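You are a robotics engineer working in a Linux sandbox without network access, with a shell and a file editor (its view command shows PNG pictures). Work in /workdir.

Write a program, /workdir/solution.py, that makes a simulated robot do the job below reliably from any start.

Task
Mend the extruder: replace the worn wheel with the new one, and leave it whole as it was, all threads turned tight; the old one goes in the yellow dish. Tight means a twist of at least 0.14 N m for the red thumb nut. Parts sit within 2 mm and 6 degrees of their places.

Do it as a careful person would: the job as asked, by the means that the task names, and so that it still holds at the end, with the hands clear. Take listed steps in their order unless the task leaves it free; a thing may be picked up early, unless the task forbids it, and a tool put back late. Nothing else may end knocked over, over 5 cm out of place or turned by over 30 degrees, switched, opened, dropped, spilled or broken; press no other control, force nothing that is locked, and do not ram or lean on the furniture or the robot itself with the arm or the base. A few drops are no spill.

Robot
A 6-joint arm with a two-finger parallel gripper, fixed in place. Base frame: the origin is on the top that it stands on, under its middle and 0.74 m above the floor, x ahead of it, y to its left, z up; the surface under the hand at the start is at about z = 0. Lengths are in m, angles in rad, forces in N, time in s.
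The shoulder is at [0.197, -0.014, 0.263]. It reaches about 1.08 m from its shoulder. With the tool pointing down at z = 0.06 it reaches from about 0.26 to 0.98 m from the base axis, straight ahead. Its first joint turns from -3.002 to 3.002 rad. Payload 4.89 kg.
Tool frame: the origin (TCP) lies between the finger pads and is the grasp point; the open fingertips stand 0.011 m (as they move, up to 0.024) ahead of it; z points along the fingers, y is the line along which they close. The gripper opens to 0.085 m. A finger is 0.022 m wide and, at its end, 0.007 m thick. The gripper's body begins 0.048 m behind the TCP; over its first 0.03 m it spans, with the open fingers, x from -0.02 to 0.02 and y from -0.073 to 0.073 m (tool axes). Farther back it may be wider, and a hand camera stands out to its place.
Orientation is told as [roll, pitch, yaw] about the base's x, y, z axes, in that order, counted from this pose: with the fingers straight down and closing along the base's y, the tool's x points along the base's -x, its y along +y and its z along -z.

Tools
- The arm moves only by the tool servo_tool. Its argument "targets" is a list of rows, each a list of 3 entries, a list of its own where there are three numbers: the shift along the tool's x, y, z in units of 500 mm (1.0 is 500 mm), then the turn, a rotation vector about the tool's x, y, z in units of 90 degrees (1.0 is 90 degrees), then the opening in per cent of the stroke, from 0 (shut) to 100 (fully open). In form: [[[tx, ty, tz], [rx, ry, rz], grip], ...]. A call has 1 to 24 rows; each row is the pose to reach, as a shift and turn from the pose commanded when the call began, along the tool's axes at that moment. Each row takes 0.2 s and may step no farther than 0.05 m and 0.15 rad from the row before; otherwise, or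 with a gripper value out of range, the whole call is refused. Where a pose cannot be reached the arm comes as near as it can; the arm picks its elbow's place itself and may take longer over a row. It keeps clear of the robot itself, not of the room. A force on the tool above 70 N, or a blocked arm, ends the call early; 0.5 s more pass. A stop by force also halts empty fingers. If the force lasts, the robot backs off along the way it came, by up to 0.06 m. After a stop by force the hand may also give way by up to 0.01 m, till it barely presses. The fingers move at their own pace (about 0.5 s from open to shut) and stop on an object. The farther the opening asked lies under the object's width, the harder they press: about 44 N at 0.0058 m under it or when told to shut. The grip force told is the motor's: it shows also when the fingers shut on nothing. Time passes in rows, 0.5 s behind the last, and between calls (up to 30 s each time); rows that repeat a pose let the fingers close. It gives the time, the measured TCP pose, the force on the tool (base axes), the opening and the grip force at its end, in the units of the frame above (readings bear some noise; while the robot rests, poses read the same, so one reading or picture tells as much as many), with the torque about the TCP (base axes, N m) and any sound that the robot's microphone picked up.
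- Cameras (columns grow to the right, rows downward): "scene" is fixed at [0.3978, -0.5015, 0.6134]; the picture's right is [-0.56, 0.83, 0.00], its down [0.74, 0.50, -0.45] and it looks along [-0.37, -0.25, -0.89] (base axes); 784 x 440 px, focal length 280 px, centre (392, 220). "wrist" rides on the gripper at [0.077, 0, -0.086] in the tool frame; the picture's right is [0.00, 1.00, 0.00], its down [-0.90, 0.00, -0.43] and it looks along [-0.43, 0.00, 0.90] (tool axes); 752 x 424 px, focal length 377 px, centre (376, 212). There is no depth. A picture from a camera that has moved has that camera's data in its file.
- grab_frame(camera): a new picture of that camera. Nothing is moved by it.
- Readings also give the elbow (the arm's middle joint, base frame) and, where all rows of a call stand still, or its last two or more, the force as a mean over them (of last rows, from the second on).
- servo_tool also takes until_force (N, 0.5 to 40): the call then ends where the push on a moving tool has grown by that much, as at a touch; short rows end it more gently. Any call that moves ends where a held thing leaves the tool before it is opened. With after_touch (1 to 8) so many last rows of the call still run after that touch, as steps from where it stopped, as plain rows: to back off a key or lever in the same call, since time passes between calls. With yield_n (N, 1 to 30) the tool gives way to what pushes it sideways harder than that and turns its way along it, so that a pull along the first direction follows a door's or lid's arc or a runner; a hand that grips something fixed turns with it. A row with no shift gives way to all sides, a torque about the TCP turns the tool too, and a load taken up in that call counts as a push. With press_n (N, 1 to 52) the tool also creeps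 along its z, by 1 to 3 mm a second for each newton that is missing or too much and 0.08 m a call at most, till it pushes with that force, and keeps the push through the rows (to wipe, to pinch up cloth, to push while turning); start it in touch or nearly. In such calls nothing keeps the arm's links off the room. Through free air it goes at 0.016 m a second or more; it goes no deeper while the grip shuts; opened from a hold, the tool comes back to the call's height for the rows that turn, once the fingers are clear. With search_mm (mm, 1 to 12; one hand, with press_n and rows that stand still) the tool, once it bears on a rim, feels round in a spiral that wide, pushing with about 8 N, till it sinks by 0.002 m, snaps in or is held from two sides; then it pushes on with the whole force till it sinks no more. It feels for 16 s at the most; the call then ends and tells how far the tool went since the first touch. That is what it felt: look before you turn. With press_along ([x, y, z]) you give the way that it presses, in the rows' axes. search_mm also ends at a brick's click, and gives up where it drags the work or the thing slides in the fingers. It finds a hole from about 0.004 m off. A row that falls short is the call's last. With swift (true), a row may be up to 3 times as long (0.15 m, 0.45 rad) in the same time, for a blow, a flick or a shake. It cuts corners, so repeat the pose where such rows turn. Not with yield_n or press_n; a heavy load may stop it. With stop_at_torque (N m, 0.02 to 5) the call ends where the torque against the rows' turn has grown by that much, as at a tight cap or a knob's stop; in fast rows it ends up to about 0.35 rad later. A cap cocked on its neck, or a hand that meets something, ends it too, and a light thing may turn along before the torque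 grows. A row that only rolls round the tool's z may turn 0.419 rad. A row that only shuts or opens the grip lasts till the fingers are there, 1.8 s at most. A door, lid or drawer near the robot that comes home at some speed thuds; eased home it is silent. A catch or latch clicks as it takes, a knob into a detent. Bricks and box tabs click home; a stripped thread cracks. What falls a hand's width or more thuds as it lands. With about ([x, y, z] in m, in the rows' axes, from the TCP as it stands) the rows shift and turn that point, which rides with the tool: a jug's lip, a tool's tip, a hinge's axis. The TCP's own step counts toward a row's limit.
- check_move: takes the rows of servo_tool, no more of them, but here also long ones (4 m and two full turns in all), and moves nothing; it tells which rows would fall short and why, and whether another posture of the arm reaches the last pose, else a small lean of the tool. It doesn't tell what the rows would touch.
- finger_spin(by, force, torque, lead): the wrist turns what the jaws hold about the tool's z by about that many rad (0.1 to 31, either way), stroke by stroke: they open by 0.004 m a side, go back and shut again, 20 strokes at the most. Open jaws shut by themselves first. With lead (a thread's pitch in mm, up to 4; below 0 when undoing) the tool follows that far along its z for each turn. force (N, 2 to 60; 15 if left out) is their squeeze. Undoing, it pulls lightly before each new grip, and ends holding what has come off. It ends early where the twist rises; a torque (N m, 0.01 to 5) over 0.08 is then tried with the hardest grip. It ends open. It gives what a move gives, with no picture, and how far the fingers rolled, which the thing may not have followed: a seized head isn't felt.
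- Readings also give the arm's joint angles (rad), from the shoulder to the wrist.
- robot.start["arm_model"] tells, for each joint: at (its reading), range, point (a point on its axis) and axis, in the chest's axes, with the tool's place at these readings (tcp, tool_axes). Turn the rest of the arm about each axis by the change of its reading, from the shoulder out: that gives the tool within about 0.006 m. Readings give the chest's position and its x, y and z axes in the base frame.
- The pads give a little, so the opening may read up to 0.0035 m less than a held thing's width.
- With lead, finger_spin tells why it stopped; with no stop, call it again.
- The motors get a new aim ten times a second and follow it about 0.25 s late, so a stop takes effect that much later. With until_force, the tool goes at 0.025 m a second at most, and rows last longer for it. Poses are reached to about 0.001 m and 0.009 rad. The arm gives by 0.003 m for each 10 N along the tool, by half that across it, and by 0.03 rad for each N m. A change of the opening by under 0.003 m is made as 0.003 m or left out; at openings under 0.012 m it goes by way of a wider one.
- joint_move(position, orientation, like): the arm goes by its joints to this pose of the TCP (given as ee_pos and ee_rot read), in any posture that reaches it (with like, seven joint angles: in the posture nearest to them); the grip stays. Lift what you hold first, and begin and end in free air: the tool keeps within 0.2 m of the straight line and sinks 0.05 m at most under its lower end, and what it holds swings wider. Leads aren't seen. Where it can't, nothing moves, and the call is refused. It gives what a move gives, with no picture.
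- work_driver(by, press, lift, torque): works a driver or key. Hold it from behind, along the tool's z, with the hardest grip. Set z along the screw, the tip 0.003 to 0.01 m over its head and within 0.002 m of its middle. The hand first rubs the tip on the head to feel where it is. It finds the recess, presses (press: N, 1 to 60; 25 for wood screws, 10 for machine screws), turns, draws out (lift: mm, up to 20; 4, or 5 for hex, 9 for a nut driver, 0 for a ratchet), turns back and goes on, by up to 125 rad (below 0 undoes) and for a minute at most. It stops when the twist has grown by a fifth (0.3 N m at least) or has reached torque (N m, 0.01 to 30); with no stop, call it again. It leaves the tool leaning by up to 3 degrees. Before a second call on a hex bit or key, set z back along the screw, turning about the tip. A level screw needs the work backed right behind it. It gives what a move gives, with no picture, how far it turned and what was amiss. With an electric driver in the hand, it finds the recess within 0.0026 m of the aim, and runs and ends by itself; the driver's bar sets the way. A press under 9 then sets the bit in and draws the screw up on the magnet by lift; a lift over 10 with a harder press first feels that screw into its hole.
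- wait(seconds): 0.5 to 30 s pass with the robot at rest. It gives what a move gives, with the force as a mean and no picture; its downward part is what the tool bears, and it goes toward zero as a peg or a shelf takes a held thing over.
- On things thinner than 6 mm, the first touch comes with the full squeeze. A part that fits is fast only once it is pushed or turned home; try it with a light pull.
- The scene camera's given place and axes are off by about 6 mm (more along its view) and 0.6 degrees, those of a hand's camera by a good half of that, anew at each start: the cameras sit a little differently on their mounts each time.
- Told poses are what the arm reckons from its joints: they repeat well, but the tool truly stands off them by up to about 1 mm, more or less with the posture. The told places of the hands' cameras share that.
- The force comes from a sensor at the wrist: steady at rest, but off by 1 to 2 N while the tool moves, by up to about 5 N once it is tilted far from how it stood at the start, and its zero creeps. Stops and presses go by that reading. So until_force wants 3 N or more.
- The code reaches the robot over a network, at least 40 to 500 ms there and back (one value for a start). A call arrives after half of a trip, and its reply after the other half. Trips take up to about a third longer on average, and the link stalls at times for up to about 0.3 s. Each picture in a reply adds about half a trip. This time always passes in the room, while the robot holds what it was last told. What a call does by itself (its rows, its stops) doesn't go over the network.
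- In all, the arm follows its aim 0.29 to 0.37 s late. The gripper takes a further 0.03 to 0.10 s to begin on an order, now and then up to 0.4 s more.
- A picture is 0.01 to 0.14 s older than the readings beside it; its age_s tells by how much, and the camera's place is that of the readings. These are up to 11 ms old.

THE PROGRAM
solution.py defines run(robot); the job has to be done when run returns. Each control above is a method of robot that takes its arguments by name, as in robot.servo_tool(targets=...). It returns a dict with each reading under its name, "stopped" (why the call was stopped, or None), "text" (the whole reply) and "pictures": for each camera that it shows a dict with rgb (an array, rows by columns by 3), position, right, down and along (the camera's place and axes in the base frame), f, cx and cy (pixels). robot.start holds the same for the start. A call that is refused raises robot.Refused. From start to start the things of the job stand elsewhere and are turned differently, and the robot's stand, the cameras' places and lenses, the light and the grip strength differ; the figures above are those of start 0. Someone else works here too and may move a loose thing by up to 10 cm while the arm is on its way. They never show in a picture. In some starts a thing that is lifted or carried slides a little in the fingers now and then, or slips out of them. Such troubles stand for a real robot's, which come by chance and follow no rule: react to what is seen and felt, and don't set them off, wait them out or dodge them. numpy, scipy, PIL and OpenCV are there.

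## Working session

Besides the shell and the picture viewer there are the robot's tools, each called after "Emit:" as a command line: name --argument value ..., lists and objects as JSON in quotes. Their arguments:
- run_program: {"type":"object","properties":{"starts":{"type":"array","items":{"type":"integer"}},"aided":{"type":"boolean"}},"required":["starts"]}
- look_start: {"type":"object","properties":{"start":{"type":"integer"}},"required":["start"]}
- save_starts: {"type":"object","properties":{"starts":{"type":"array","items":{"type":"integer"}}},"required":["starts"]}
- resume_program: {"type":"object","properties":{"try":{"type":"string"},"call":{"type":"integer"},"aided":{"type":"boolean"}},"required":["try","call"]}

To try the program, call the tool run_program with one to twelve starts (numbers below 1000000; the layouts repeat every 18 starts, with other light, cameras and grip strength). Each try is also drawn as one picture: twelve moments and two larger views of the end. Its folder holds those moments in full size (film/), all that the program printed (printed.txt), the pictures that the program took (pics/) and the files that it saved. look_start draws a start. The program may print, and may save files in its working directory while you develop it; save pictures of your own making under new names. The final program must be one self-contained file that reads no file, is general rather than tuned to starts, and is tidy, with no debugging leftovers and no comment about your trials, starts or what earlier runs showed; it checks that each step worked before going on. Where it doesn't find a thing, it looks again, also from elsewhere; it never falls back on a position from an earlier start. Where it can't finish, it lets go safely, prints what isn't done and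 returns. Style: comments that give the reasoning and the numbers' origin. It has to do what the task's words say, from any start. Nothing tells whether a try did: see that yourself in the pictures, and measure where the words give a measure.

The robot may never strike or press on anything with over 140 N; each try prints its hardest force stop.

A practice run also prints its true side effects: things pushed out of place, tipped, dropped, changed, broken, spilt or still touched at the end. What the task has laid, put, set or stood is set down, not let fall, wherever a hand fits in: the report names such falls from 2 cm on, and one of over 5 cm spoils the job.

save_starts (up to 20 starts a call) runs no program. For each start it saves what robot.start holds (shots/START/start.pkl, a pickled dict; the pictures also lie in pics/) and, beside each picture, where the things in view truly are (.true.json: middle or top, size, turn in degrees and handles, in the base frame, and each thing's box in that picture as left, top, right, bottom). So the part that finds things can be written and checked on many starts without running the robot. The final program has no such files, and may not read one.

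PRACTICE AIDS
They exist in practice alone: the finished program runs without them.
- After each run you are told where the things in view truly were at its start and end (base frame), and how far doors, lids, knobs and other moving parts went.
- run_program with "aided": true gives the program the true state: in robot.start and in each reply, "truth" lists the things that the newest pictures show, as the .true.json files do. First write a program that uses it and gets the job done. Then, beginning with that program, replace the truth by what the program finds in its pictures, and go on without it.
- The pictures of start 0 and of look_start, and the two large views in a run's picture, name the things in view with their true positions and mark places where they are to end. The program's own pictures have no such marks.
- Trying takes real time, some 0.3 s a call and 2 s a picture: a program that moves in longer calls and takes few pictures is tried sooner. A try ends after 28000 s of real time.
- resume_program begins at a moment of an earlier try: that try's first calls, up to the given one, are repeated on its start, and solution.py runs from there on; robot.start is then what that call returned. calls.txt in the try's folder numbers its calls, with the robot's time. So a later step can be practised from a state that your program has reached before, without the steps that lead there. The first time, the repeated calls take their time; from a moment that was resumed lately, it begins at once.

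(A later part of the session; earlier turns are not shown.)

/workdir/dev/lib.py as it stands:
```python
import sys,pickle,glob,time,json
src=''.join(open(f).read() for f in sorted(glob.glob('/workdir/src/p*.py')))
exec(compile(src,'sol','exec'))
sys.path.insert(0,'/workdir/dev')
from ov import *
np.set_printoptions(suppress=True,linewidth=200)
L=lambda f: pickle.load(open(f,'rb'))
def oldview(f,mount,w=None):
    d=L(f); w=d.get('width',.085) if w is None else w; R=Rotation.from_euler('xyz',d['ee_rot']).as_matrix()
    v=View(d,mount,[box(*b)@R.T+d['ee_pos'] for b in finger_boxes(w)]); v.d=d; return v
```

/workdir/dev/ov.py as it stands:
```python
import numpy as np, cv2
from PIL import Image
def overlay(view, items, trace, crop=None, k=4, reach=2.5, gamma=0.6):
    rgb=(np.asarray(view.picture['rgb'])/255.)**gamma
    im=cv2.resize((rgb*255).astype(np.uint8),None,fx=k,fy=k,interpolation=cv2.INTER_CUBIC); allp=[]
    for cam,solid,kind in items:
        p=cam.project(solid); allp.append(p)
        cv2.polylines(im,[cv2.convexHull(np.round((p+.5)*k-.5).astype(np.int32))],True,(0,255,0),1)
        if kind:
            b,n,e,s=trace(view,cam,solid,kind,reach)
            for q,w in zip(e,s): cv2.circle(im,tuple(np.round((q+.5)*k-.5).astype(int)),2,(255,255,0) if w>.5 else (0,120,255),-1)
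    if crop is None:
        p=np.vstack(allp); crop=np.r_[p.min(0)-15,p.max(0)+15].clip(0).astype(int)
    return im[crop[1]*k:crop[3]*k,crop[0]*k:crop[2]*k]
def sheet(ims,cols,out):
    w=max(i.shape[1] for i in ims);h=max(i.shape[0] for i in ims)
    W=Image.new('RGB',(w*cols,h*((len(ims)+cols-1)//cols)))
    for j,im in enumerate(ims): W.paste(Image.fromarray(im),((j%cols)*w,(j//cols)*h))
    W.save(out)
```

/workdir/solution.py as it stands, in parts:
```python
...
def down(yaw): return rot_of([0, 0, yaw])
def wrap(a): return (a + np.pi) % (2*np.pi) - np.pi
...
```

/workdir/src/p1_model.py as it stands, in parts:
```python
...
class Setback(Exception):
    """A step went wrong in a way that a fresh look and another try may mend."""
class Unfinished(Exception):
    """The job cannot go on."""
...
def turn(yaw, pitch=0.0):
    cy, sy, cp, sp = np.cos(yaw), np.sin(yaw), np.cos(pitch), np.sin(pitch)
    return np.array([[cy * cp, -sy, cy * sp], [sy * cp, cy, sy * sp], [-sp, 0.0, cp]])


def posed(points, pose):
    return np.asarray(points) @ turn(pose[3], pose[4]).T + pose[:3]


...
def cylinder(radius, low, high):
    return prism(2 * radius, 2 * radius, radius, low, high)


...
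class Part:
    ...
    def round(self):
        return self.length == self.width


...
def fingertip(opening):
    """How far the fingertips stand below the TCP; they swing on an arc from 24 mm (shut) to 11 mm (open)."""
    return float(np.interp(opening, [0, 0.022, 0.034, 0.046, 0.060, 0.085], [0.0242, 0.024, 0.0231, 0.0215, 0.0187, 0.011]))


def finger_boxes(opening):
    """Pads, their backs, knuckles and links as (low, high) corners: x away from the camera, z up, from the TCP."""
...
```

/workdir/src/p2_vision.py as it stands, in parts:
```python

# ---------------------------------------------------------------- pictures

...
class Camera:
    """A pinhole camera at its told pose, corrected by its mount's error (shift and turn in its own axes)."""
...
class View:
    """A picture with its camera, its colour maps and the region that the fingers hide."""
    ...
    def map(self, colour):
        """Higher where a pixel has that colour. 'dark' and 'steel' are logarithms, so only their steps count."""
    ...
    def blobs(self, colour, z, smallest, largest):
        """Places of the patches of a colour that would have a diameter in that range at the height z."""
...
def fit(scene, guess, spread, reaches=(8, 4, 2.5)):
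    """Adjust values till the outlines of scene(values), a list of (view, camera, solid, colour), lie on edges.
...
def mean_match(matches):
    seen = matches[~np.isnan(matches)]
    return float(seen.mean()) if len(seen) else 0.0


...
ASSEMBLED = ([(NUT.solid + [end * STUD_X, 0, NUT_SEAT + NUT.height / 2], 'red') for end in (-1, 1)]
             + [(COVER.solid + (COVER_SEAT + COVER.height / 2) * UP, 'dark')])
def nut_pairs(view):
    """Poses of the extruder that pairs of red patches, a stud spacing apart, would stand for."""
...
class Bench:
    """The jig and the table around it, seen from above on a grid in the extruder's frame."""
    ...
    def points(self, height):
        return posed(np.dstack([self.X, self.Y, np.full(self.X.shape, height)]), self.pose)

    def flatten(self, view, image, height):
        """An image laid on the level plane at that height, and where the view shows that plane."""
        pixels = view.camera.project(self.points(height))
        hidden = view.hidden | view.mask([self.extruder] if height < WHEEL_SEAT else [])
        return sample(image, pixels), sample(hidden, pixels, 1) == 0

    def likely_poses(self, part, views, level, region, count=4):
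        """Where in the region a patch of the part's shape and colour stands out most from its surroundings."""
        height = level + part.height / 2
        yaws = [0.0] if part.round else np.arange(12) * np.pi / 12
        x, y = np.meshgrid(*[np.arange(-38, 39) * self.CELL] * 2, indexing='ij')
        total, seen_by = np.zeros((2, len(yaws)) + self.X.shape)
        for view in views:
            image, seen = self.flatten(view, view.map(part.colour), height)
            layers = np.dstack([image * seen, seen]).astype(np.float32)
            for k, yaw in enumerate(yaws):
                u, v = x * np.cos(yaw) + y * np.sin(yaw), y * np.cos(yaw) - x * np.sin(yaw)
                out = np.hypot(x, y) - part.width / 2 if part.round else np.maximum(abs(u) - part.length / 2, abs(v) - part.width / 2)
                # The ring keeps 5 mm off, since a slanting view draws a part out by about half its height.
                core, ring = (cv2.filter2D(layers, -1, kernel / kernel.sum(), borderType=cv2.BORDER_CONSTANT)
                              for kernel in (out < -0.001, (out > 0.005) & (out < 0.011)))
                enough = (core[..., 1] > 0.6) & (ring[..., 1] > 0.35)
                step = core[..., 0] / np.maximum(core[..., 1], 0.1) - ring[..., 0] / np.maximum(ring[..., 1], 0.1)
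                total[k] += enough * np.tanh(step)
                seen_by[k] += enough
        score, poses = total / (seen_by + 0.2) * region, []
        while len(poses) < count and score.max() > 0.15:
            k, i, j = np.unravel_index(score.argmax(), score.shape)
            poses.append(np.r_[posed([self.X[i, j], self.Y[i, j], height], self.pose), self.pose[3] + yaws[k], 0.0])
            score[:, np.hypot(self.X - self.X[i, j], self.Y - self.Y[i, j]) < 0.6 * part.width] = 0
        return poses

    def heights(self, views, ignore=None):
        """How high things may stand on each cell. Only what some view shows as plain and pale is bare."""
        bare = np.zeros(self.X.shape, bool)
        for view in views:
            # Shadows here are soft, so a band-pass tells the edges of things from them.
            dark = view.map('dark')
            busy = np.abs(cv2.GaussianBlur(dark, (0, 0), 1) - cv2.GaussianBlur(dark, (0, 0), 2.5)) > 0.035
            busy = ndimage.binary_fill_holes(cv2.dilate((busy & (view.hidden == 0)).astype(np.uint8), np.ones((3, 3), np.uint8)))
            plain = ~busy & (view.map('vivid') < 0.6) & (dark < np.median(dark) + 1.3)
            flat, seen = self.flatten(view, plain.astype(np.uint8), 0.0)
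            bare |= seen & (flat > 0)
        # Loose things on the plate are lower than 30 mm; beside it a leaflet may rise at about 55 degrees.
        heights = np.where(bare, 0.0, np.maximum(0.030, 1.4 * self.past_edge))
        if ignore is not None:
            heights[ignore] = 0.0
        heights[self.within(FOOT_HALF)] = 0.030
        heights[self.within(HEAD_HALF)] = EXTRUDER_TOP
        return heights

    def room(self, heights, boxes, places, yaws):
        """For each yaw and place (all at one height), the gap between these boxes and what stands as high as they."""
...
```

View /tmp/m1.png

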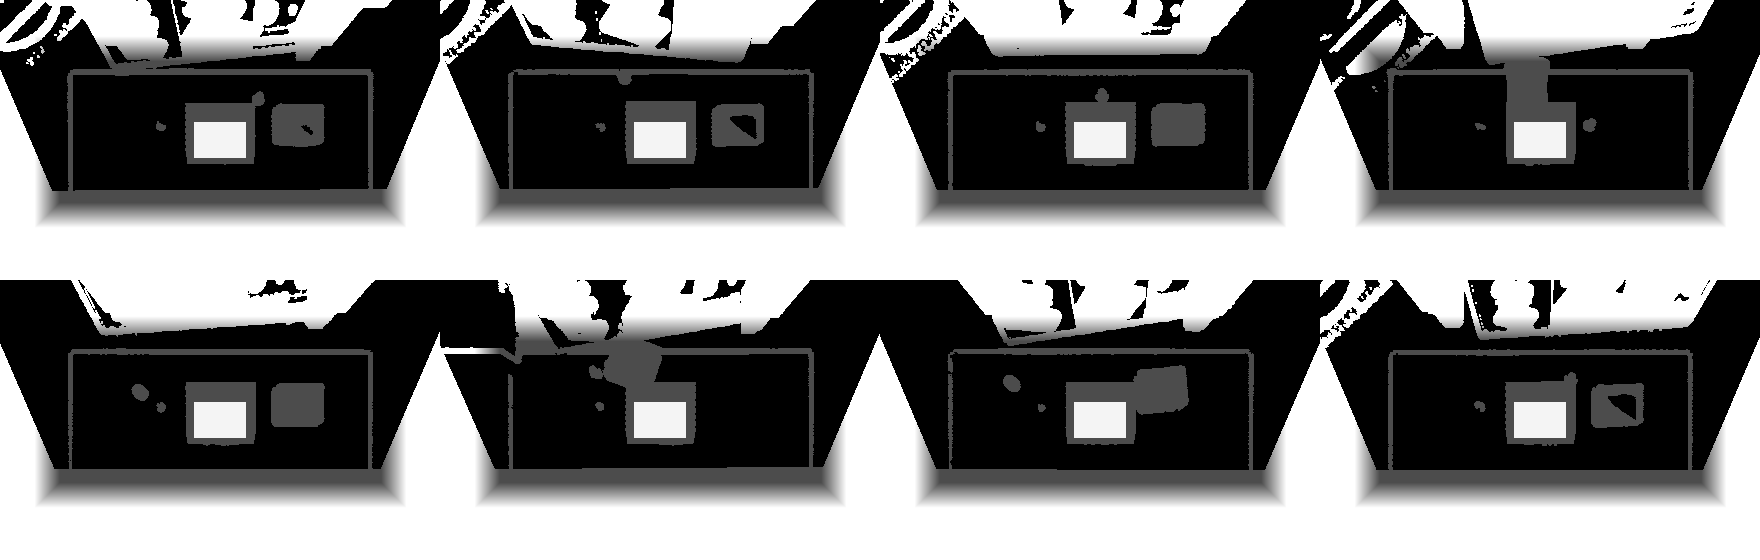

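```bash
cd /workdir; python3 - <<'E'
s=open('src/p2_vision.py').read()
s=s.replace("""            busy = ndimage.binary_fill_holes(cv2.dilate((busy & (view.hidden == 0)).astype(np.uint8), np.ones((3, 3), np.uint8)))
            plain = ~busy &""","""            plain = ~ndimage.binary_dilation(busy, np.ones((3, 3))) &""")
s=s.replace("""        # Loose things on the plate are lower""","""        # An enclosed plain patch no larger than the dish is the top of something, or glare on it.
        labels = ndimage.label(bare)[0]
        bare &= np.bincount(labels.ravel())[labels] * self.CELL ** 2 > DISH.length * DISH.width
        # Loose things on the plate are lower""")
s=s.replace("region, count=4)","region, count=6)")
open('src/p2_vision.py','w').write(s)
E
cat > src/p3_arm.py <<'E'

# ---------------------------------------------------------------- the arm

FINGERS_DOWN = np.diag([-1.0, 1.0, -1.0])       # the tool's axes at zero roll, pitch and yaw


class Arm:
    """Absolute moves on top of servo_tool, whose rows count from the pose last commanded."""

    def __init__(self, robot):
        self.robot, self.reply, self.grip = robot, robot.start, 100.0
        model = robot.start['arm_model']
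        self.axis = np.array(robot.start['chest position']) + np.array(model['point'][0])
        # With the fingers down, the tool stands this far beside the plane in which the arm folds.
        self.offset = abs((np.array(model['point'][6]) - model['point'][0]) @ np.array(model['axis'][1]))
        self.resync()

    @property
    def position(self):
        return np.array(self.reply['ee_pos'])

    @property
    def attitude(self):
        """The hand's axes: x away from the camera, y along the jaws, z up the fingers."""
        return Rotation.from_euler('xyz', self.reply['ee_rot']).as_matrix()

    @property
    def yaw(self):
        jaws = self.attitude[:, 1]
        return float(np.arctan2(-jaws[0], jaws[1]))

    @property
    def opening(self):
        return self.reply['gripper_width']

    def resync(self):
        self.aim, self.aim_attitude = self.position, self.attitude

    def bearing(self, place):
        return float(np.arctan2(place[1] - self.axis[1], place[0] - self.axis[0]))

    def distance(self, place):
        return float(np.hypot(place[0] - self.axis[0], place[1] - self.axis[1]))

    def swing(self, place):
        """The first joint's angle with the fingers down over this place."""
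        return self.bearing(place) - np.arcsin(min(self.offset / self.distance(place), 1.0))

    def can_face(self, place, yaw):
        """Whether the last joint (3.05 rad either way) has that yaw in its range, with some to spare."""
        return abs(wrap(yaw - self.swing(place))) < 2.8

    def move(self, place, yaw=None, pitch=0.0, opening=None, step=0.04, rest=0, **guards):
        """Go straight to a pose, turning the way that keeps the wrist in range. Returns why it stopped, or ''."""
        if opening is not None:
            self.grip = float(np.clip(100 * opening / 0.085, 0, 100))
        place, yaw = np.array(place, float), self.yaw if yaw is None else yaw
        while True:
            ahead, jaws = self.aim_attitude[:, 0], self.aim_attitude[:, 1]
            start = np.array([np.arctan2(-jaws[0], jaws[1]), -np.arcsin(ahead[2])])
            swings = self.swing(self.aim), self.swing(place)
            change = np.array([wrap(swings[1] - swings[0]) + wrap(yaw - swings[1]) - wrap(start[0] - swings[0]), pitch - start[1]])
            if np.linalg.norm(place - self.aim) < 0.1 and abs(wrap(change[0])) < 0.1:
                change[0] = wrap(change[0])
            shift, tool = place - self.aim, self.aim_attitude @ FINGERS_DOWN
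            # Rows keep under the 0.05 m and 0.15 rad allowed, and a call's turn under half a circle.
            count = int(max(np.ceil(np.linalg.norm(shift) / step), np.ceil(np.linalg.norm(change) / 0.125), 1))
            shares = np.arange(1, min(count, 24 - rest) + 1) / count
            rows = [[list(share * shift @ tool / 0.5),
                     list(Rotation.from_matrix(tool.T @ turn(*start + share * change) @ FINGERS_DOWN).as_rotvec() / QUARTER),
                     self.grip] for share in shares]
            last = shares[-1] == 1
            self.reply = self.robot.servo_tool(targets=rows + [rows[-1]] * (rest * int(last)), **guards)
            stopped = self.reply['stopped'] or ''
            if stopped or 'press_n' in guards or 'stop_at_torque' in guards:
                self.follow_stop(shift, change, guards)
                return stopped
            # The arm lands on a grid of about 1 mm and half a degree, so its readings correct the tally only in part.
            self.aim = self.aim + shares[-1] * shift
            self.aim += 0.3 * (self.position - self.aim)
            reached = turn(*start + shares[-1] * change)
            self.aim_attitude = reached @ Rotation.from_rotvec(0.3 * Rotation.from_matrix(reached.T @ self.attitude).as_rotvec()).as_matrix()
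            if last:
                return ''

    def follow_stop(self, shift, change, guards):
        """After a touch the commanded pose stays on the move's line; after other stops only the readings tell it."""
        if 'until_force' in guards and np.abs(change).max() < 0.05 and np.linalg.norm(shift) > 0.001:
            self.aim = self.aim + shift * ((self.position - self.aim) @ shift) / (shift @ shift)
        else:
            self.resync()

    def rise(self, z):
        return self.move([self.aim[0], self.aim[1], z], step=0.02) if self.aim[2] < z - 0.002 else ''

    def sweep(self, place, yaw):
        """Go to a place around the base rather than across it, at the greater of the two heights."""
        z = max(self.aim[2], place[2])
        self.rise(z)
        first, span = self.bearing(self.aim), self.bearing(place) - self.bearing(self.aim)
        legs, near = int(abs(span) / 0.6) + 1, self.distance(self.aim)
        for share in np.arange(1, legs) / legs:
            radius, angle = near + share * (self.distance(place) - near), first + share * span
            self.move([self.axis[0] + radius * np.cos(angle), self.axis[1] + radius * np.sin(angle), z], angle)
        if z > place[2] + 0.01:
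            self.move([place[0], place[1], z], yaw)
        self.move(place, yaw, rest=1)

    def settle(self, place, yaw, pitch=0.0):
        """Come to rest on the grid point nearest to a place."""
        for _ in range(4):
            stopped = self.move(place, yaw, pitch, step=0.02, rest=1)
            if stopped or np.linalg.norm((self.position - place)[:2]) < 0.0006:
                break

    def lower(self, z, force, step=0.002):
        """Go straight down to z; returns whether something was touched on the way."""
        return bool(self.move([self.aim[0], self.aim[1], z], self.aim_yaw, self.aim_pitch, step=step, until_force=force))

    @property
    def aim_yaw(self):
        return float(np.arctan2(-self.aim_attitude[0, 1], self.aim_attitude[1, 1]))

    @property
    def aim_pitch(self):
        return float(-np.arcsin(self.aim_attitude[2, 0]))

    def jaws(self, opening):
        self.grip = float(np.clip(100 * opening / 0.085, 0, 100))
        self.reply = self.robot.servo_tool(targets=[[[0, 0, 0], [0, 0, 0], self.grip]])

    def holds(self, part):
        """The pads give, so a held part may read up to 3.5 mm narrower than it is."""
        return self.grip == 0 and -0.0036 < self.opening - part.width < 0.003

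    def spin(self, **how):
        self.reply = self.robot.finger_spin(**how)
        self.grip = 0.0 if self.reply['finger_force'] > 5 else 100 * self.opening / 0.085
        self.resync()
        return self.reply['stopped'] or ''

E
cat > src/p4_job.py <<'E'

# ---------------------------------------------------------------- the job

@dataclass
class Hold:
    """A part in the fingers: where its middle is in the hand's axes, and where it was taken from."""
    part: Part
    offset: np.ndarray
    lean: float
    origin: np.ndarray
    yaw: float


class Job:
    def __init__(self, robot):
        self.robot, self.arm = robot, Arm(robot)
        self.mount = np.zeros(6)        # the hand camera's error
        self.extruder = None            # its pose, refreshed before every part goes on
        self.facing = 1                 # the end of the extruder that has the filament guides
        self.bench = None
        self.last_seen = {}             # where each loose part was last seen or left

    # -------- looking

    def look(self):
        picture = self.robot.grab_frame(camera='wrist')['pictures']['wrist']
        fingers = [box(*corners) @ self.arm.attitude.T + self.arm.position for corners in finger_boxes(self.arm.opening)]
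        return View(picture, self.mount, fingers)

    def look_from(self, place, height, yaw, opening=0.085):
        self.travel([place[0], place[1], self.level(height)], yaw, opening, rest=2)
        return self.look()

    def level(self, height):
        return self.extruder[2] + height

    def at(self, x, y=0.0, z=0.0):
        return posed([x, y, z], self.extruder)

    def seat(self, part, height, x=0.0):
        """The pose of a part that stands at that height on the extruder."""
        return np.r_[self.at(x, 0, height + part.height / 2), self.extruder[3], 0.0]

    def yaws(self, place, *turns):
        return [yaw for yaw in self.extruder[3] + np.array(turns) if self.arm.can_face(place, yaw)]

    def side_yaw(self):
        return self.yaws(self.extruder, QUARTER, -QUARTER)[0]

    def travel(self, place, yaw, opening=None, rest=0):
        """Up, across above the extruder's height, and down."""
        z = max(self.level(CARRY), place[2])
        if np.linalg.norm(self.arm.aim[:2] - place[:2]) > 0.003 or abs(wrap(self.arm.yaw - yaw)) > 0.05:
            self.arm.rise(self.level(CARRY))
            self.arm.move([place[0], place[1], z], yaw, opening=opening, rest=rest if z == place[2] else 0)
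            if z == place[2]:
                return
        self.arm.move(place, yaw, opening=opening, rest=rest)

    # -------- finding the extruder and calibrating the camera on it

    def places_to_search(self):
        """The dish lies by the extruder and shows best from afar; then red pairs, then all the reach ahead."""
        def reachable(place):
            return 0.2 < self.arm.distance(place) < 0.95 and abs(self.arm.bearing(place)) < 2.4

        views = [View(self.robot.grab_frame(camera='scene')['pictures']['scene'], np.zeros(6)), self.look()]
        views += [View(picture, np.zeros(6)) for picture in self.robot.start['pictures'].values()]
        places = [place for sizes in ((0.08, 0.102), (0.06, 0.12)) for view in views for place in view.blobs('yellow', 0.025, *sizes)]
        places += [pose[:3] for view in views for pose in nut_pairs(view)] + [self.arm.position]
        here = self.arm.bearing(self.arm.position)
        places += [self.arm.axis + 0.55 * turn(angle)[:, 0] for angle in sorted(np.arange(-2, 2.1, 0.8), key=lambda a: abs(a - here))]
        tried = []
        for place in filter(reachable, places):
            if all(np.linalg.norm((place - other)[:2]) > 0.12 for other in tried):
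                tried.append(place)
                yield self.arm.axis + np.clip(self.arm.distance(place), 0.42, 0.75) * turn(self.arm.bearing(place))[:, 0]

    def fit_mount(self, views, reaches, height_spread=0.0):
        """Fit the extruder's pose and the camera's mount together; views from opposite sides tell them apart."""
        def scene(values):
            return [(view, camera, posed(solid, values), colour) for view in views
                    for camera in [Camera(view.picture, values[5:])] for solid, colour in ASSEMBLED]

        values, matches = fit(scene, np.r_[self.extruder, self.mount],
                              [0.005, 0.005, height_spread, 0.05, 0] + [0.003, 0.003, 0.005] + [0.006] * 3, reaches)
        matches = matches.reshape(len(views), -1)
        return values[:5], values[5:], min(mean_match(matches[:, k]) for k in range(matches.shape[1]))

    def find_extruder(self):
        """The leaflet shows the extruder life-size, but only the real one fits from two opposite sides."""
        self.arm.rise(SEARCH)
        for place in self.places_to_search():
            found = []
            for side in (0, QUARTER, -QUARTER):
                self.arm.sweep([place[0], place[1], SEARCH], self.arm.bearing(place) + side)
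                view = self.look()
                found += [fit_solids([view], ASSEMBLED, pose, [0.005, 0.005, 0, 0.1, 0], (4, 2.5)) for pose in nut_pairs(view)]
            tried = []
            for pose, match in sorted(found, key=lambda item: -item[1]):
                if match < 0.35 or not 0.28 < self.arm.distance(pose) < 0.9 or any(np.linalg.norm(pose[:2] - p) < 0.03 for p in tried):
                    continue
                tried.append(pose[:2])
                self.extruder, views = pose, []
                for yaw in self.yaws(pose, -QUARTER, 0, QUARTER):
                    self.arm.sweep(self.at(0, 0, WIDE), yaw)
                    views.append(self.look())
                pose, mount, match = self.fit_mount(views, (14, 7, 4, 2.5))
                if match > 0.5:
                    self.extruder, self.mount = pose, mount
                    return views
        raise Unfinished('the extruder was not found')

    def calibrate(self, wide_views):
        """A touch on the cover gives the true height; close views then fix the camera to a few tenths of a mm."""
        expected = self.level(NUT_SEAT) + fingertip(0)
        self.travel(self.at(0, 0, CARRY), self.side_yaw(), opening=0.0)
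        self.arm.lower(expected + 0.012, 4, step=0.004)
        if not self.arm.lower(expected - 0.015, 4, step=0.001):
            raise Unfinished('the cover is not where it was seen')
        self.extruder[2] += self.arm.position[2] - expected
        views = [self.look_from(self.extruder, CARRY + 0.005, yaw) for yaw in self.yaws(self.extruder, QUARTER, 0, -QUARTER)]
        self.extruder, self.mount, match = self.fit_mount(views + wide_views, (12, 6, 3, 2.5))
        if match < 0.5:
            raise Unfinished('the extruder does not look as it should')
        views = [View(view.picture, self.mount) for view in views + wide_views]
        cap = box((-0.003,) * 3, (0.003,) * 3)
        self.facing = max((-1, 1), key=lambda end: sum(view.share('blue', posed(cap + FITTING * [end, side, 1], self.extruder))
                                                       for view in views for side in (-1, 1)))
        self.bench = Bench(self.extruder.copy(), self.facing)
        for part in (NEW_WHEEL, DISH):
            pose = self.spot(part, views[-len(wide_views):], self.bench.past_edge < 0.02)
            if pose is not None:
                self.last_seen[part] = pose

    def inspect(self, covered, x=0.0):
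        """Look at the extruder from its end and its side, and find its pose anew: it has some play in its nest."""
        views = [self.look_from(self.at(x), CARRY + 0.005, yaw) for yaw in
                 sorted((self.extruder[3], self.side_yaw()), key=lambda yaw: abs(wrap(yaw - self.arm.yaw)))]
        solids = [(COVER.solid + (COVER_SEAT + COVER.height / 2) * UP, 'dark')] if covered else []
        pose, match = fit_solids(views, solids + [(DECK, 'orange')], self.extruder, [0.002, 0.002, 0, 0.02, 0])
        if match > 0.35:
            self.extruder = pose
        return views

    def rests_at(self, part, pose, views, leeway=0.0):
        """The part's pose if it is at the given one, or at most `leeway` higher; else None."""
        best, best_match = None, 0.5
        for lift in np.arange(0, leeway + 0.001, 0.004):
            found, match = fit_solids(views, [(part.solid, part.colour)], pose + np.r_[0, 0, lift, 0, 0],
                                      [0.001, 0.001, 0.002, 0.02 * (not part.round), 0.02 * (not part.round)], (5, 3, 2.5))
            if (match > best_match and np.linalg.norm((found - pose)[:2]) < 0.0015 and -0.0015 < found[2] - pose[2] < leeway + 0.0012
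                    and abs(found[4]) < 0.03 and self.coloured_as(part, found, views)):
                best, best_match = found, match
        return best

    # -------- finding loose parts

    @staticmethod
    def coloured_as(part, pose, views):
        if part.colour == 'dark':
            return np.mean([view.share('vivid', posed(part.solid, pose)) for view in views]) < 0.5
        return max(view.share(part.colour, posed(part.solid, pose)) for view in views) > 0.3

    def spot(self, part, views, region, near=None):
        """The best-fitting pose of a part in that region of the bench, or None."""
        found = []
        for guess in self.bench.likely_poses(part, views, 0.0, region):
            pose, match = fit_solids(views, [(part.solid, part.colour)], guess, [0.003, 0.003, 0.004, 0.1 * (not part.round), 0])
            if match > (0.45 if part is DISH else 0.6) and self.coloured_as(part, pose, views) and abs(pose[2] - guess[2]) < 0.012:
                found.append((match - (0 if near is None else 3 * np.linalg.norm((pose - near)[:2])), pose))
        return max(found, key=lambda item: item[0])[1] if found else None

    def find(self, part, key):
        """Look for a loose part where it was last seen, then over the whole jig from several sides."""
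        def close_look(place):
            yaws = sorted(self.yaws(place, 0, QUARTER, -QUARTER), key=lambda yaw: (abs(wrap(yaw - self.extruder[3] - self.inward(place))) > 2, abs(wrap(yaw - self.arm.yaw))))
            views = [self.look_from(place, CLOSE, yaw) for yaw in yaws[:2]]
            return self.spot(part, views, self.bench.past_edge < 0.1, place), views

        if key in self.last_seen:
            pose, views = close_look(self.last_seen[key])
            if pose is not None:
                return pose, views
        for x in (0.0, 0.15, -0.08):
            wide = [self.look_from(self.at(x), WIDE, yaw) for yaw in self.yaws(self.at(x), -QUARTER, QUARTER)]
            pose = self.spot(part, wide, self.bench.past_edge < 0.2)
            if pose is not None:
                pose, views = close_look(pose)
                if pose is not None:
                    return pose, views
        raise Setback(f'the {part.name} was not found')

    def inward(self, place):
        """The turn from the extruder's yaw that has the camera over the plate's middle line, looking outward."""
        return QUARTER * np.sign((np.asarray(place[:3]) - self.extruder[:3]) @ turn(self.extruder[3])[:, 1] + 1e-6)

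    def free_spot(self, part, ahead=0.0):
        """A pose for the part on bare plate, near by and with room for the hand; and the hand's yaw there."""
        bench = self.bench
        heights = bench.heights([self.look_from(self.extruder, WIDE, self.side_yaw())])
        grid = bench.past_edge[::5, ::5] < -0.015
        places = bench.points(part.height - part.bite + fingertip(part.width))[::5, ::5][grid]
        yaws = self.extruder[3] + np.array([0, QUARTER, -QUARTER])
        size = np.array([part.length, part.width, 0]) / 2
        low = -fingertip(part.width) - part.height + part.bite
        for_part = bench.room(np.where(bench.past_edge > -0.004, 1, heights), [(low * UP - size, size)], places, yaws)
        for_hand = bench.room(heights, finger_boxes(part.width + 0.016) + BODY_BOXES, places, yaws)
        # The shoulder passes close by the leaflet as the arm swings right, so spots right of the extruder cost extra.
        swing = np.array([self.arm.swing(place) for place in places])
        cost = (np.linalg.norm((places - self.extruder[:3])[:, :2], axis=1) + 1.5 * np.maximum(self.arm.swing(self.extruder) - swing, 0)
                + 4 * np.maximum(0.028 - for_part, 0) + 6 * np.maximum(0.016 - for_hand, 0) + [[0], [0.02], [0.03]])
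        cost[(for_part < 0.006) | (for_hand < 0.005) | (np.abs(wrap(yaws[:, None] - swing)) > 2.8)] = np.inf
        k, i = np.unravel_index(cost.argmin(), cost.shape)
        if np.isinf(cost[k, i]):
            raise Setback(f'there is no room for the {part.name}')
        return np.r_[places[i, :2], self.level(part.height / 2), yaws[k], 0.0]

    # -------- holding

    @staticmethod
    def grip_offset(part, ahead=0.0):
        """Where a part's middle is to be in the hand's axes."""
        return np.array([ahead, 0.0, part.bite - part.height / 2 - fingertip(part.width)])

    def grip_yaw(self, part, pose, views, ahead):
        """The yaw that leaves the hand most room around a loose part, with no needless turning."""
        yaws = self.extruder[3] + np.arange(-10, 11) * np.pi / 12 if part.round else pose[3] + np.array([0, np.pi])
        yaws = [yaw for yaw in yaws if self.arm.can_face(pose, yaw)]
        own = np.zeros(self.bench.X.shape, bool)
        for view in views:
            mask = cv2.dilate(view.mask([posed(part.solid, pose)]), np.ones((11, 11), np.uint8))
            own |= self.bench.flatten(view, mask, 0.0)[0] > 0
        offset = self.grip_offset(part, ahead)
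        boxes = [(low - offset, high - offset) for low, high in finger_boxes(part.width + 0.012) + BODY_BOXES]
        gaps = self.bench.room(self.bench.heights(views, own), boxes, pose[None, :3], yaws)[:, 0]
        return yaws[int(np.argmax(np.minimum(gaps, 0.016) - 0.002 * np.abs(wrap(np.array(yaws) - self.extruder[3]))))]

    def grasp(self, part, pose, yaw, ahead=0.0):
        """Come down around a part and shut the fingers on it."""
        tcp = pose[:3] - turn(yaw) @ self.grip_offset(part, ahead)
        above = tcp + (part.bite + 0.015) * UP
        self.travel(above, yaw, opening=part.width + 0.012)
        self.arm.settle(above, yaw)
        if self.arm.lower(tcp[2], 5, step=0.003) and self.arm.position[2] > tcp[2] + 0.003:
            raise Setback(f'something is in the way of the fingers at the {part.name}')
        self.arm.jaws(0.0)
        if not self.arm.holds(part):
            raise Setback(f'the fingers missed the {part.name}')
        offset = (pose[:3] - self.arm.position) @ self.arm.attitude
        return Hold(part, offset * [1, 0, 1], 0.0, self.arm.position, yaw)

    def in_hand(self, hold):
        """The held part's offset and lean as a picture shows them, taking its depth in the fingers as unchanged."""
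        part, view = hold.part, self.look()
        solids = [(part.solid, part.colour)]
        if part.round:
            solids.append((cylinder(BORE_RADIUS, part.height / 2, part.height / 2), 'dark'))
        values, matches = fit(lambda p: [(view, view.camera, posed(solid, p) @ self.arm.attitude.T + self.arm.position, colour)
                                         for solid, colour in solids],
                              np.r_[hold.offset, 0, hold.lean], [0.002, 0.0003, 0, 0, 0.05], (10, 5, 2.5))
        return values[:3], values[4], mean_match(matches)

    def pick_up(self, part, key, ahead=0.0):
        """Find a loose part and take it, and note just how it sits in the fingers."""
        pose, views = self.find(part, key)
        self.last_seen[key] = pose
        hold = self.grasp(part, pose, self.grip_yaw(part, pose, views, ahead), ahead)
        offset, lean, match = self.in_hand(hold)
        if match > 0.4:
            hold.offset, hold.lean = offset, lean
        return hold

    def check_hold(self, hold):
        if not self.arm.holds(hold.part):
            raise Setback(f'the {hold.part.name} slipped out of the fingers')

    def carry(self, hold, pose, clearance):
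        """Lift the held part over the extruder's height and bring it above a pose."""
        tcp = pose[:3] - turn(pose[3]) @ hold.offset + clearance * UP
        self.arm.move([*self.arm.aim[:2], max(self.level(CARRY), self.arm.aim[2])], self.arm.aim_yaw, step=0.012)
        self.check_hold(hold)
        self.arm.move([*tcp[:2], self.arm.aim[2]], pose[3], step=0.025)
        self.check_hold(hold)
        self.arm.move(tcp, pose[3], step=0.02)
        self.check_hold(hold)
        return tcp - clearance * UP

    def release(self, part):
        self.arm.jaws(part.width + 0.012)
        self.arm.rise(self.level(CARRY))

    def put_down(self, hold, pose):
        """Set the held part down by touch, and let go only once it stands."""
        tcp = self.carry(hold, pose, 0.022)
        self.arm.lower(tcp[2] - 0.014, 4)
        self.check_hold(hold)
        self.release(hold.part)

    def put_back(self, hold, why):
        """Return a badly held part to where it was taken, to be gripped afresh."""
        self.put_down(hold, np.r_[hold.origin + turn(hold.yaw) @ hold.offset, hold.yaw, 0.0])
        raise Setback(why)

    def thread_on(self, hold, pose, depth, force):
        """Lower the held part to a pose that lies `depth` down the pins it goes over. Returns how far it fell short."""
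        tcp = self.carry(hold, pose, depth + 0.007)
        offset, lean, match = self.in_hand(hold)
        if abs(offset[0] - hold.offset[0]) > 0.001 or abs(lean - hold.lean) > (0.1 if hold.part.round else 0.03):
            self.put_back(hold, f'the {hold.part.name} slid in the fingers')
        self.arm.settle(tcp + (depth + 0.004) * UP, pose[3])
        self.arm.lower(tcp[2] - 0.002, force, step=0.001)
        self.check_hold(hold)
        if self.arm.position[2] - tcp[2] > depth - 0.003:
            self.arm.move(self.arm.aim, self.arm.aim_yaw, rest=2, press_n=force, search_mm=3)
            self.check_hold(hold)
            self.arm.lower(tcp[2] - 0.002, force, step=0.001)
            self.check_hold(hold)
        if self.arm.position[2] - tcp[2] > depth - 0.003:
            self.put_back(hold, f'the {hold.part.name} did not go over its pin')
        return self.arm.position[2] - tcp[2]

    # -------- the steps

    def until_done(self, step, *args):
        for attempt in range(TRIES):
            try:
                return step(*args, attempt > 0)
            except Setback as setback:
                print(f'Trying again: {setback}.')
                self.arm.jaws(max(self.arm.opening + 0.010, 0.03) if self.arm.grip == 0 else self.arm.opening)
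                self.arm.rise(self.level(CARRY))
        raise Unfinished(f'{TRIES} tries failed')

    def spin_nut(self, end, ending, **how):
        """Turn the nut between the fingers till finger_spin tells that ending. The thread is 6.5 turns long."""
        for _ in range(5):
            stopped = self.arm.spin(force=40, **how)
            if ending in stopped:
                return
            if 'nothing' in stopped:
                break
            stud = np.r_[self.at(end * STUD_X)[:2], self.arm.aim[2]]
            if np.linalg.norm(stud - self.arm.position) > 0.0015:
                self.arm.move(stud)
        raise Setback('the thumb nut does not follow the fingers')

    def nut_on_stud(self, end, views):
        return self.rests_at(NUT, self.seat(NUT, NUT_SEAT, end * STUD_X), views, THREAD_START - NUT_SEAT + 0.002)

    def take_off_nut(self, end, again):
        pose = self.nut_on_stud(end, self.inspect(True, end * STUD_X / 2)) if again else self.seat(NUT, NUT_SEAT, end * STUD_X)
        if pose is None:
            self.last_seen[NUT, end] = self.find(NUT, (NUT, end))[0]
            return
        spot = self.last_seen[NUT, end] = self.free_spot(NUT)
        self.grasp(NUT, pose, self.extruder[3])
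        self.spin_nut(end, 'come off', by=-31, lead=-THREAD_PITCH)
        self.put_down(Hold(NUT, self.grip_offset(NUT), 0.0, self.arm.position, self.arm.yaw), spot)

    def take_off_cover(self, again):
        spot = self.last_seen[COVER] = self.free_spot(COVER)
        pose = self.rests_at(COVER, self.seat(COVER, COVER_SEAT), self.inspect(True), STUD_TOP - COVER_SEAT)
        if pose is None:
            self.last_seen[COVER] = self.find(COVER, COVER)[0]
            return
        self.put_down(self.grasp(COVER, pose, self.extruder[3]), spot)

    def scrap_worn_wheel(self, again):
        dish = self.last_seen[DISH] = self.find(DISH, DISH)[0]
        pose = self.rests_at(WORN_WHEEL, self.seat(WORN_WHEEL, WHEEL_SEAT), self.inspect(False), 0.004)
        if pose is None:
            hold = self.pick_up(WORN_WHEEL, WORN_WHEEL)
        else:
            hold = self.grasp(WORN_WHEEL, self.seat(WORN_WHEEL, WHEEL_SEAT), self.extruder[3], self.facing * WHEEL_AHEAD)
        target = self.last_seen[WORN_WHEEL] = np.r_[dish[:2], self.level(DISH_FLOOR + WORN_WHEEL.height / 2), self.extruder[3], 0.0]
        self.put_down(hold, target)

    def fit_new_wheel(self, again):
        views = self.inspect(False)
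        if again and self.rests_at(NEW_WHEEL, self.seat(NEW_WHEEL, WHEEL_SEAT), views) is not None:
            return
        hold = self.pick_up(NEW_WHEEL, NEW_WHEEL, self.facing * WHEEL_AHEAD)
        self.thread_on(hold, self.seat(NEW_WHEEL, WHEEL_SEAT), SHAFT_TOP - WHEEL_SEAT, 12)
        self.release(NEW_WHEEL)
        if self.rests_at(NEW_WHEEL, self.seat(NEW_WHEEL, WHEEL_SEAT), self.inspect(False)) is None:
            raise Setback('the new wheel is not down on its seat')

    def fit_cover(self, again):
        if again and self.rests_at(COVER, self.seat(COVER, COVER_SEAT), self.inspect(False)) is not None:
            return
        self.thread_on(self.pick_up(COVER, COVER), self.seat(COVER, COVER_SEAT), STUD_TOP - COVER_SEAT, 12)
        self.release(COVER)
        if self.rests_at(COVER, self.seat(COVER, COVER_SEAT), self.inspect(True)) is None:
            raise Setback('the cover is not down on its posts')

    def fit_nut(self, end, again):
        pose = self.nut_on_stud(end, self.inspect(True)) if again else None
        if pose is None:
            self.thread_on(self.pick_up(NUT, (NUT, end)), self.seat(NUT, THREAD_START, end * STUD_X), STUD_TOP - THREAD_START, 6)
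        else:
            self.grasp(NUT, pose, self.extruder[3])
        self.spin_nut(end, 'torque asked', by=31, lead=THREAD_PITCH, torque=TIGHTEN_TO)
        self.release(NUT)
        if self.rests_at(NUT, self.seat(NUT, NUT_SEAT, end * STUD_X), self.inspect(True)) is None:
            raise Setback('the thumb nut is not down on the cover')

    def steps(self):
        return [('take off the first nut', self.take_off_nut, 1), ('take off the second nut', self.take_off_nut, -1),
                ('take off the cover', self.take_off_cover), ('put the worn wheel in the dish', self.scrap_worn_wheel),
                ('fit the new wheel', self.fit_new_wheel), ('fit the cover', self.fit_cover),
                ('screw on the first nut', self.fit_nut, -1), ('screw on the second nut', self.fit_nut, 1)]

    def stand_clear(self):
        """Open, rise, and swing left, which takes the shoulder away from the leaflet."""
        if self.arm.grip == 0:
            self.arm.jaws(self.arm.opening + 0.012)
        self.arm.rise(SEARCH)
        angle = self.arm.bearing(self.arm.aim) + 0.4
        place = self.arm.axis + max(self.arm.distance(self.arm.aim), 0.5) * turn(angle)[:, 0]
        self.arm.sweep([place[0], place[1], SEARCH], angle)


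def run(robot):
    job = Job(robot)
    to_do = job.steps()
    try:
        job.calibrate(job.find_extruder())
        while to_do:
            job.until_done(*to_do[0][1:])
            to_do.pop(0)
        print('Done: the new wheel is in, the cover is on, both nuts are tight and the worn wheel is in the dish.')
    except (Unfinished, robot.Refused) as reason:
        print(f'Stopped: {reason}. Not done: {", ".join(step[0] for step in to_do)}.')
    job.stand_clear()
E
cat > dev/tail.py <<'E'


# ======== development logging
import pickle as _pk, traceback as _tb, functools as _ft
_LOG = open('log.txt', 'w'); _N = [0]; _DEPTH = [0]; _STATE = {}
def _f(x):
    if isinstance(x, np.ndarray): return '[' + ' '.join('%.4f' % v for v in x.ravel()[:11]) + ']'
    if isinstance(x, (float, np.floating)): return '%.4f' % x
    if isinstance(x, (tuple, list)): return '(' + ', '.join(_f(v) for v in x[:6]) + ')'
    if isinstance(x, Part): return x.name
    if isinstance(x, View): return 'V%d' % getattr(x, 'n', -1)
    if isinstance(x, Hold): return 'Hold%s lean %.3f' % (_f(x.offset), x.lean)
    if callable(x): return getattr(x, '__name__', '?')
    return str(x)
def _log(*a): _LOG.write(' ' * _DEPTH[0] + ' '.join(map(_f, a)) + '\n'); _LOG.flush()
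class _Robot:
    def __init__(s, r): s.r, s.start, s.Refused = r, r.start, r.Refused
    def __getattr__(s, name):
        def call(**kw):
            _N[0] += 1
            r = getattr(s.r, name)(**kw)
            if name == 'grab_frame':
                T = r.get('truth')
                _log('#%d look' % _N[0], '' if not T else '; '.join('%s %s y%s t%s' % (t['name'][-7:], t.get('centre'), t['yaw'], t.get('tilt')) for t in T if t['name'] in ('red thumb nut', 'extruder cover', 'worn wheel', 'new wheel', 'yellow dish')))
            else:
                extra = [l for l in r['text'].split('\n') if not l.startswith(('t:', 'ee_', 'wrist_f', 'mean f', 'torque:', 'gripper_w', 'finger_f', 'joint', 'elbow', 'chest', 'stopped', 'strokes'))]
                _log('#%d' % _N[0], name[:5], {k: v for k, v in kw.items() if k != 'targets'} or '', 't', r['t'], r['ee_pos'], r['ee_rot'], 'F', r['wrist_force'], 'T', r['torque'], 'w', r['gripper_width'], ' | '.join(extra)[:260])
            return r
        return call
def _wrap(cls, name):
    fn = getattr(cls, name)
    @_ft.wraps(fn)
    def w(self, *a, **k):
        _log('>', name, *[x for x in a if not (isinstance(x, np.ndarray) and x.ndim > 1)]); _DEPTH[0] += 1
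        try: r = fn(self, *a, **k)
        except Exception as e: _DEPTH[0] -= 1; _log('<!', name, repr(e)); raise
        _DEPTH[0] -= 1
        if r is not None or name in ('rests_at', 'spot'): _log('<', name, r)
        if name in ('inspect', 'calibrate'): _log('  extruder', self.extruder, 'facing', self.facing)
        return r
    setattr(cls, name, w)
for _n in 'find_extruder fit_mount calibrate inspect rests_at spot find free_spot grip_yaw grasp in_hand pick_up put_down put_back thread_on take_off_nut take_off_cover scrap_worn_wheel fit_new_wheel fit_cover fit_nut stand_clear stand_up check_tight on_extruder'.split():
    if hasattr(Job, _n): _wrap(Job, _n)
_fs = fit_solids
def fit_solids(views, solids, pose, *a, **k):
    r = _fs(views, solids, pose, *a, **k); _log('  fit', solids[-1][1], r[0], 'm', r[1], 'from', np.asarray(pose)[:3]); return r
_look = Job.look
def _look2(self):
    v = _look(self); v.n = _N[0]
    _STATE[_N[0]] = dict(cam={k: x for k, x in v.picture.items() if k != 'rgb'}, reply={k: self.arm.reply[k] for k in ('ee_pos', 'ee_rot', 'gripper_width')}, mount=self.mount, extruder=None if self.extruder is None else self.extruder.copy(), facing=self.facing, last_seen={_f(k): x for k, x in self.last_seen.items()})
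    _pk.dump(_STATE, open('state.pk', 'wb'))
    return v
Job.look = _look2
_run = run
def run(robot):
    try: _run(_Robot(robot))
    except Exception: _log(_tb.format_exc()); print(_tb.format_exc()[-700:])
E
cat > build.sh <<'E'
#!/bin/bash
cd /workdir; cat src/p*.py > solution.py
if [ "$1" != final ]; then cat dev/tail.py >> solution.py; [ -n "$1" ] && cat "$1" >> solution.py; fi
python3 -m py_compile solution.py && wc -l solution.py
E
chmod +x build.sh; ./build.sh
cat > dev/t10.py <<'E'
exec(open('/workdir/dev/lib.py').read())
mount=L('runs/cal0.pk')[3:]
class A: pass
ims=[]
for f,part,ahead in [(f'runs/005_start0/d{i}.pkl',NUT,0) for i in (0,1,2,3,5,6)]+[(f'runs/011_start0/d{i}.pkl',NEW_WHEEL,.007) for i in (8,9,10)]+[(f'runs/006_start0/d{i}.pkl',COVER,0) for i in (0,1,2)]+[('runs/011_start0/e2.pkl',COVER,0),('runs/013_start0/e4.pkl',COVER,0),('runs/013_start0/e5.pkl',COVER,0)]:
    v=oldview(f,mount,part.width); j=Job.__new__(Job); j.arm=Arm.__new__(Arm); j.arm.reply=v.d; j.look=lambda: v
    h=Hold(part,Job.grip_offset(part,ahead),0,None,0); o,l,m=j.in_hand(h); print(f,np.round(o*1e3,2),'%.1f'%np.degrees(l),'%.2f'%m)
    S=[(part.solid,part.colour)]+([(cylinder(BORE_RADIUS, part.height / 2, part.height / 2), 'dark')] if part.round else [])
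    if part.round: ims.append(overlay(v,[(v.camera,posed(s,np.r_[o,0,l])@j.arm.attitude.T+j.arm.position,c) for s,c in S],trace,k=3,gamma=.5))
sheet(ims,5,'/tmp/m1.png')
E
python3 dev/t10.py
```

```text
1016 solution.py
runs/005_start0/d0.pkl [  0.51   0.48 -20.5 ] -1.7 0.93
runs/005_start0/d1.pkl [ -0.45   0.09 -20.5 ] -1.0 0.83
runs/005_start0/d2.pkl [ -0.69  -0.24 -20.5 ] -1.6 0.87
runs/005_start0/d3.pkl [ -0.3   -0.04 -20.5 ] -1.3 0.88
runs/005_start0/d5.pkl [ -0.94  -0.03 -20.5 ] -0.0 0.02
runs/005_start0/d6.pkl [  0.52  -2.16 -20.5 ] -0.5 0.08
runs/011_start0/d8.pkl [  6.22  -0.09 -19.04] -0.7 0.71
runs/011_start0/d9.pkl [  5.99   0.19 -19.04] -0.5 0.70
runs/011_start0/d10.pkl [  6.15  -0.05 -19.04] -0.8 0.63
runs/006_start0/d0.pkl [  0.92  -0.31 -19.  ] -1.6 0.80
runs/006_start0/d1.pkl [  0.92  -0.41 -19.  ] -1.8 0.77
runs/006_start0/d2.pkl [ -0.47  -0.32 -19.  ] 1.2 0.84
runs/011_start0/e2.pkl [  0.15   0.01 -19.  ] 0.5 0.98
runs/013_start0/e4.pkl [ -0.32  -0.15 -19.  ] 0.2 0.83
runs/013_start0/e5.pkl [ -1.41  -0.25 -19.  ] -1.5 0.18
```

View /tmp/m1.png

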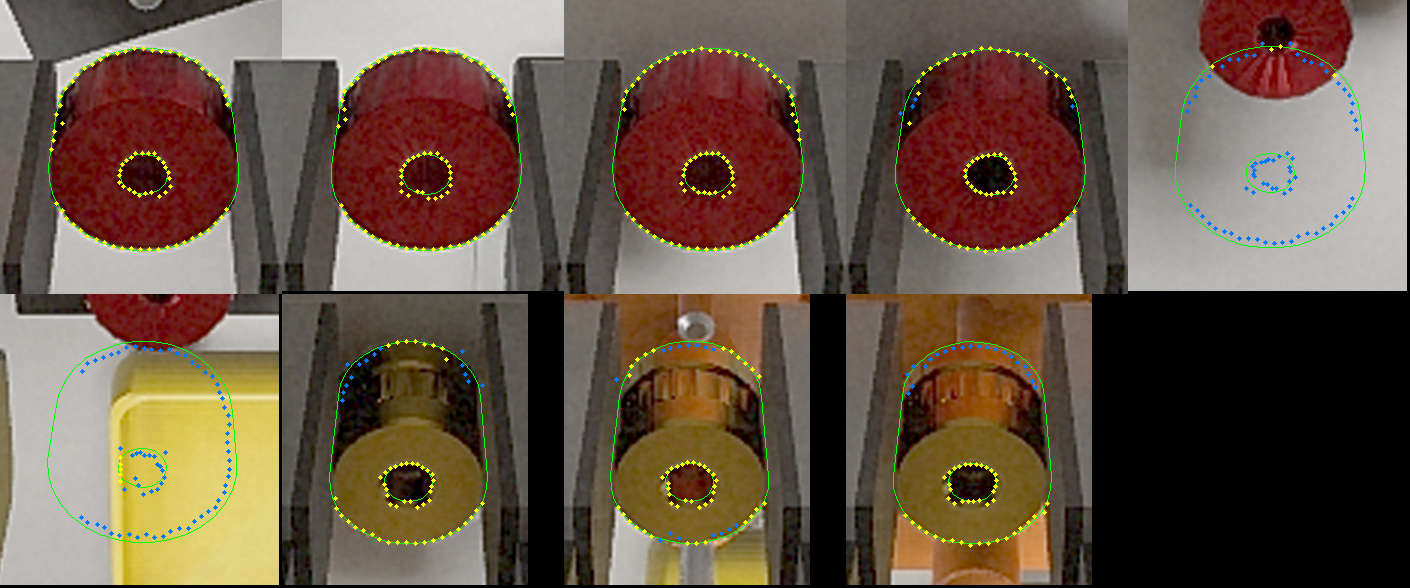

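Emit:
run_program --starts '[2,6]' --aided true

```text
start 2: the program ran to its end; ended at 1350 s after 354 calls; force stops 0; side effects: none; picture: runs/015_start2/film.png
truly, at the start (base frame, m): new wheel middle [0.464, 0.163, 0.017], turned -125.0 degrees; extruder cover middle [0.523, 0.099, 0.087], turned 45.0 degrees; red thumb nut middle [0.496, 0.072, 0.098], turned 45.0 degrees; red thumb nut middle [0.55, 0.126, 0.098], turned 45.0 degrees; worn wheel middle [0.523, 0.099, 0.073], turned 45.0 degrees; feed scrap top [0.612, 0.223, 0.013], turned 45.0 degrees; extruder leaflet middle [0.317, 0.287, 0.133], turned 45.0 degrees
truly, at the end (base frame, m): extruder cover middle [0.524, 0.098, 0.087], turned 45.0 degrees; red thumb nut middle [0.497, 0.072, 0.098], turned 16.0 degrees; red thumb nut middle [0.551, 0.125, 0.098], turned 1.0 degrees; worn wheel middle [0.612, 0.224, 0.021], turned 46.0 degrees; feed scrap top [0.612, 0.223, 0.013], turned 45.0 degrees; extruder leaflet middle [0.332, 0.294, 0.133], turned 46.0 degrees; extruder middle [0.524, 0.098, 0.056], turned 45.0 degrees; yellow dish middle [0.612, 0.223, 0.02], turned 45.0 degrees
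Trying again: the thumb nut slid in the fingers.
Trying again: the thumb nut slid in the fingers.
Trying again: the thumb nut slid in the fingers.
Trying again: the thumb nut is not down on the cover.
Trying again: the thumb nut is not down on the cover.
Trying again: the thumb nut is not down on the cover.
Done: the new wheel is in, the cover is on, both nuts are tight and the worn wheel is in the dish.

start 6: the program ran to its end; ended at 1062 s after 204 calls; force stops 0; side effects: none; picture: runs/015_start6/film.png
truly, at the start (base frame, m): new wheel middle [0.318, -0.317, 0.017], turned 94.0 degrees; extruder cover middle [0.25, -0.49, 0.087], turned -90.0 degrees; red thumb nut middle [0.25, -0.452, 0.098], turned -90.0 degrees; red thumb nut middle [0.25, -0.528, 0.098], turned -90.0 degrees; feed scrap top [0.304, -0.607, 0.013], turned 96.0 degrees; extruder leaflet middle [0.533, -0.495, 0.133], turned -81.0 degrees; extruder middle [0.25, -0.49, 0.056], turned -90.0 degrees; repair jig plate middle [0.265, -0.49, 0.01], turned -90.0 degrees
truly, at the end (base frame, m): extruder cover middle [0.25, -0.49, 0.087], turned -89.0 degrees; red thumb nut middle [0.249, -0.452, 0.098], turned -102.0 degrees; red thumb nut middle [0.25, -0.528, 0.098], turned -97.0 degrees; worn wheel middle [0.305, -0.607, 0.021], turned -90.0 degrees; feed scrap top [0.304, -0.607, 0.013], turned 96.0 degrees; extruder leaflet middle [0.533, -0.495, 0.133], turned -81.0 degrees; extruder middle [0.25, -0.49, 0.056], turned -89.0 degrees
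Done: the new wheel is in, the cover is on, both nuts are tight and the worn wheel is in the dish.
```

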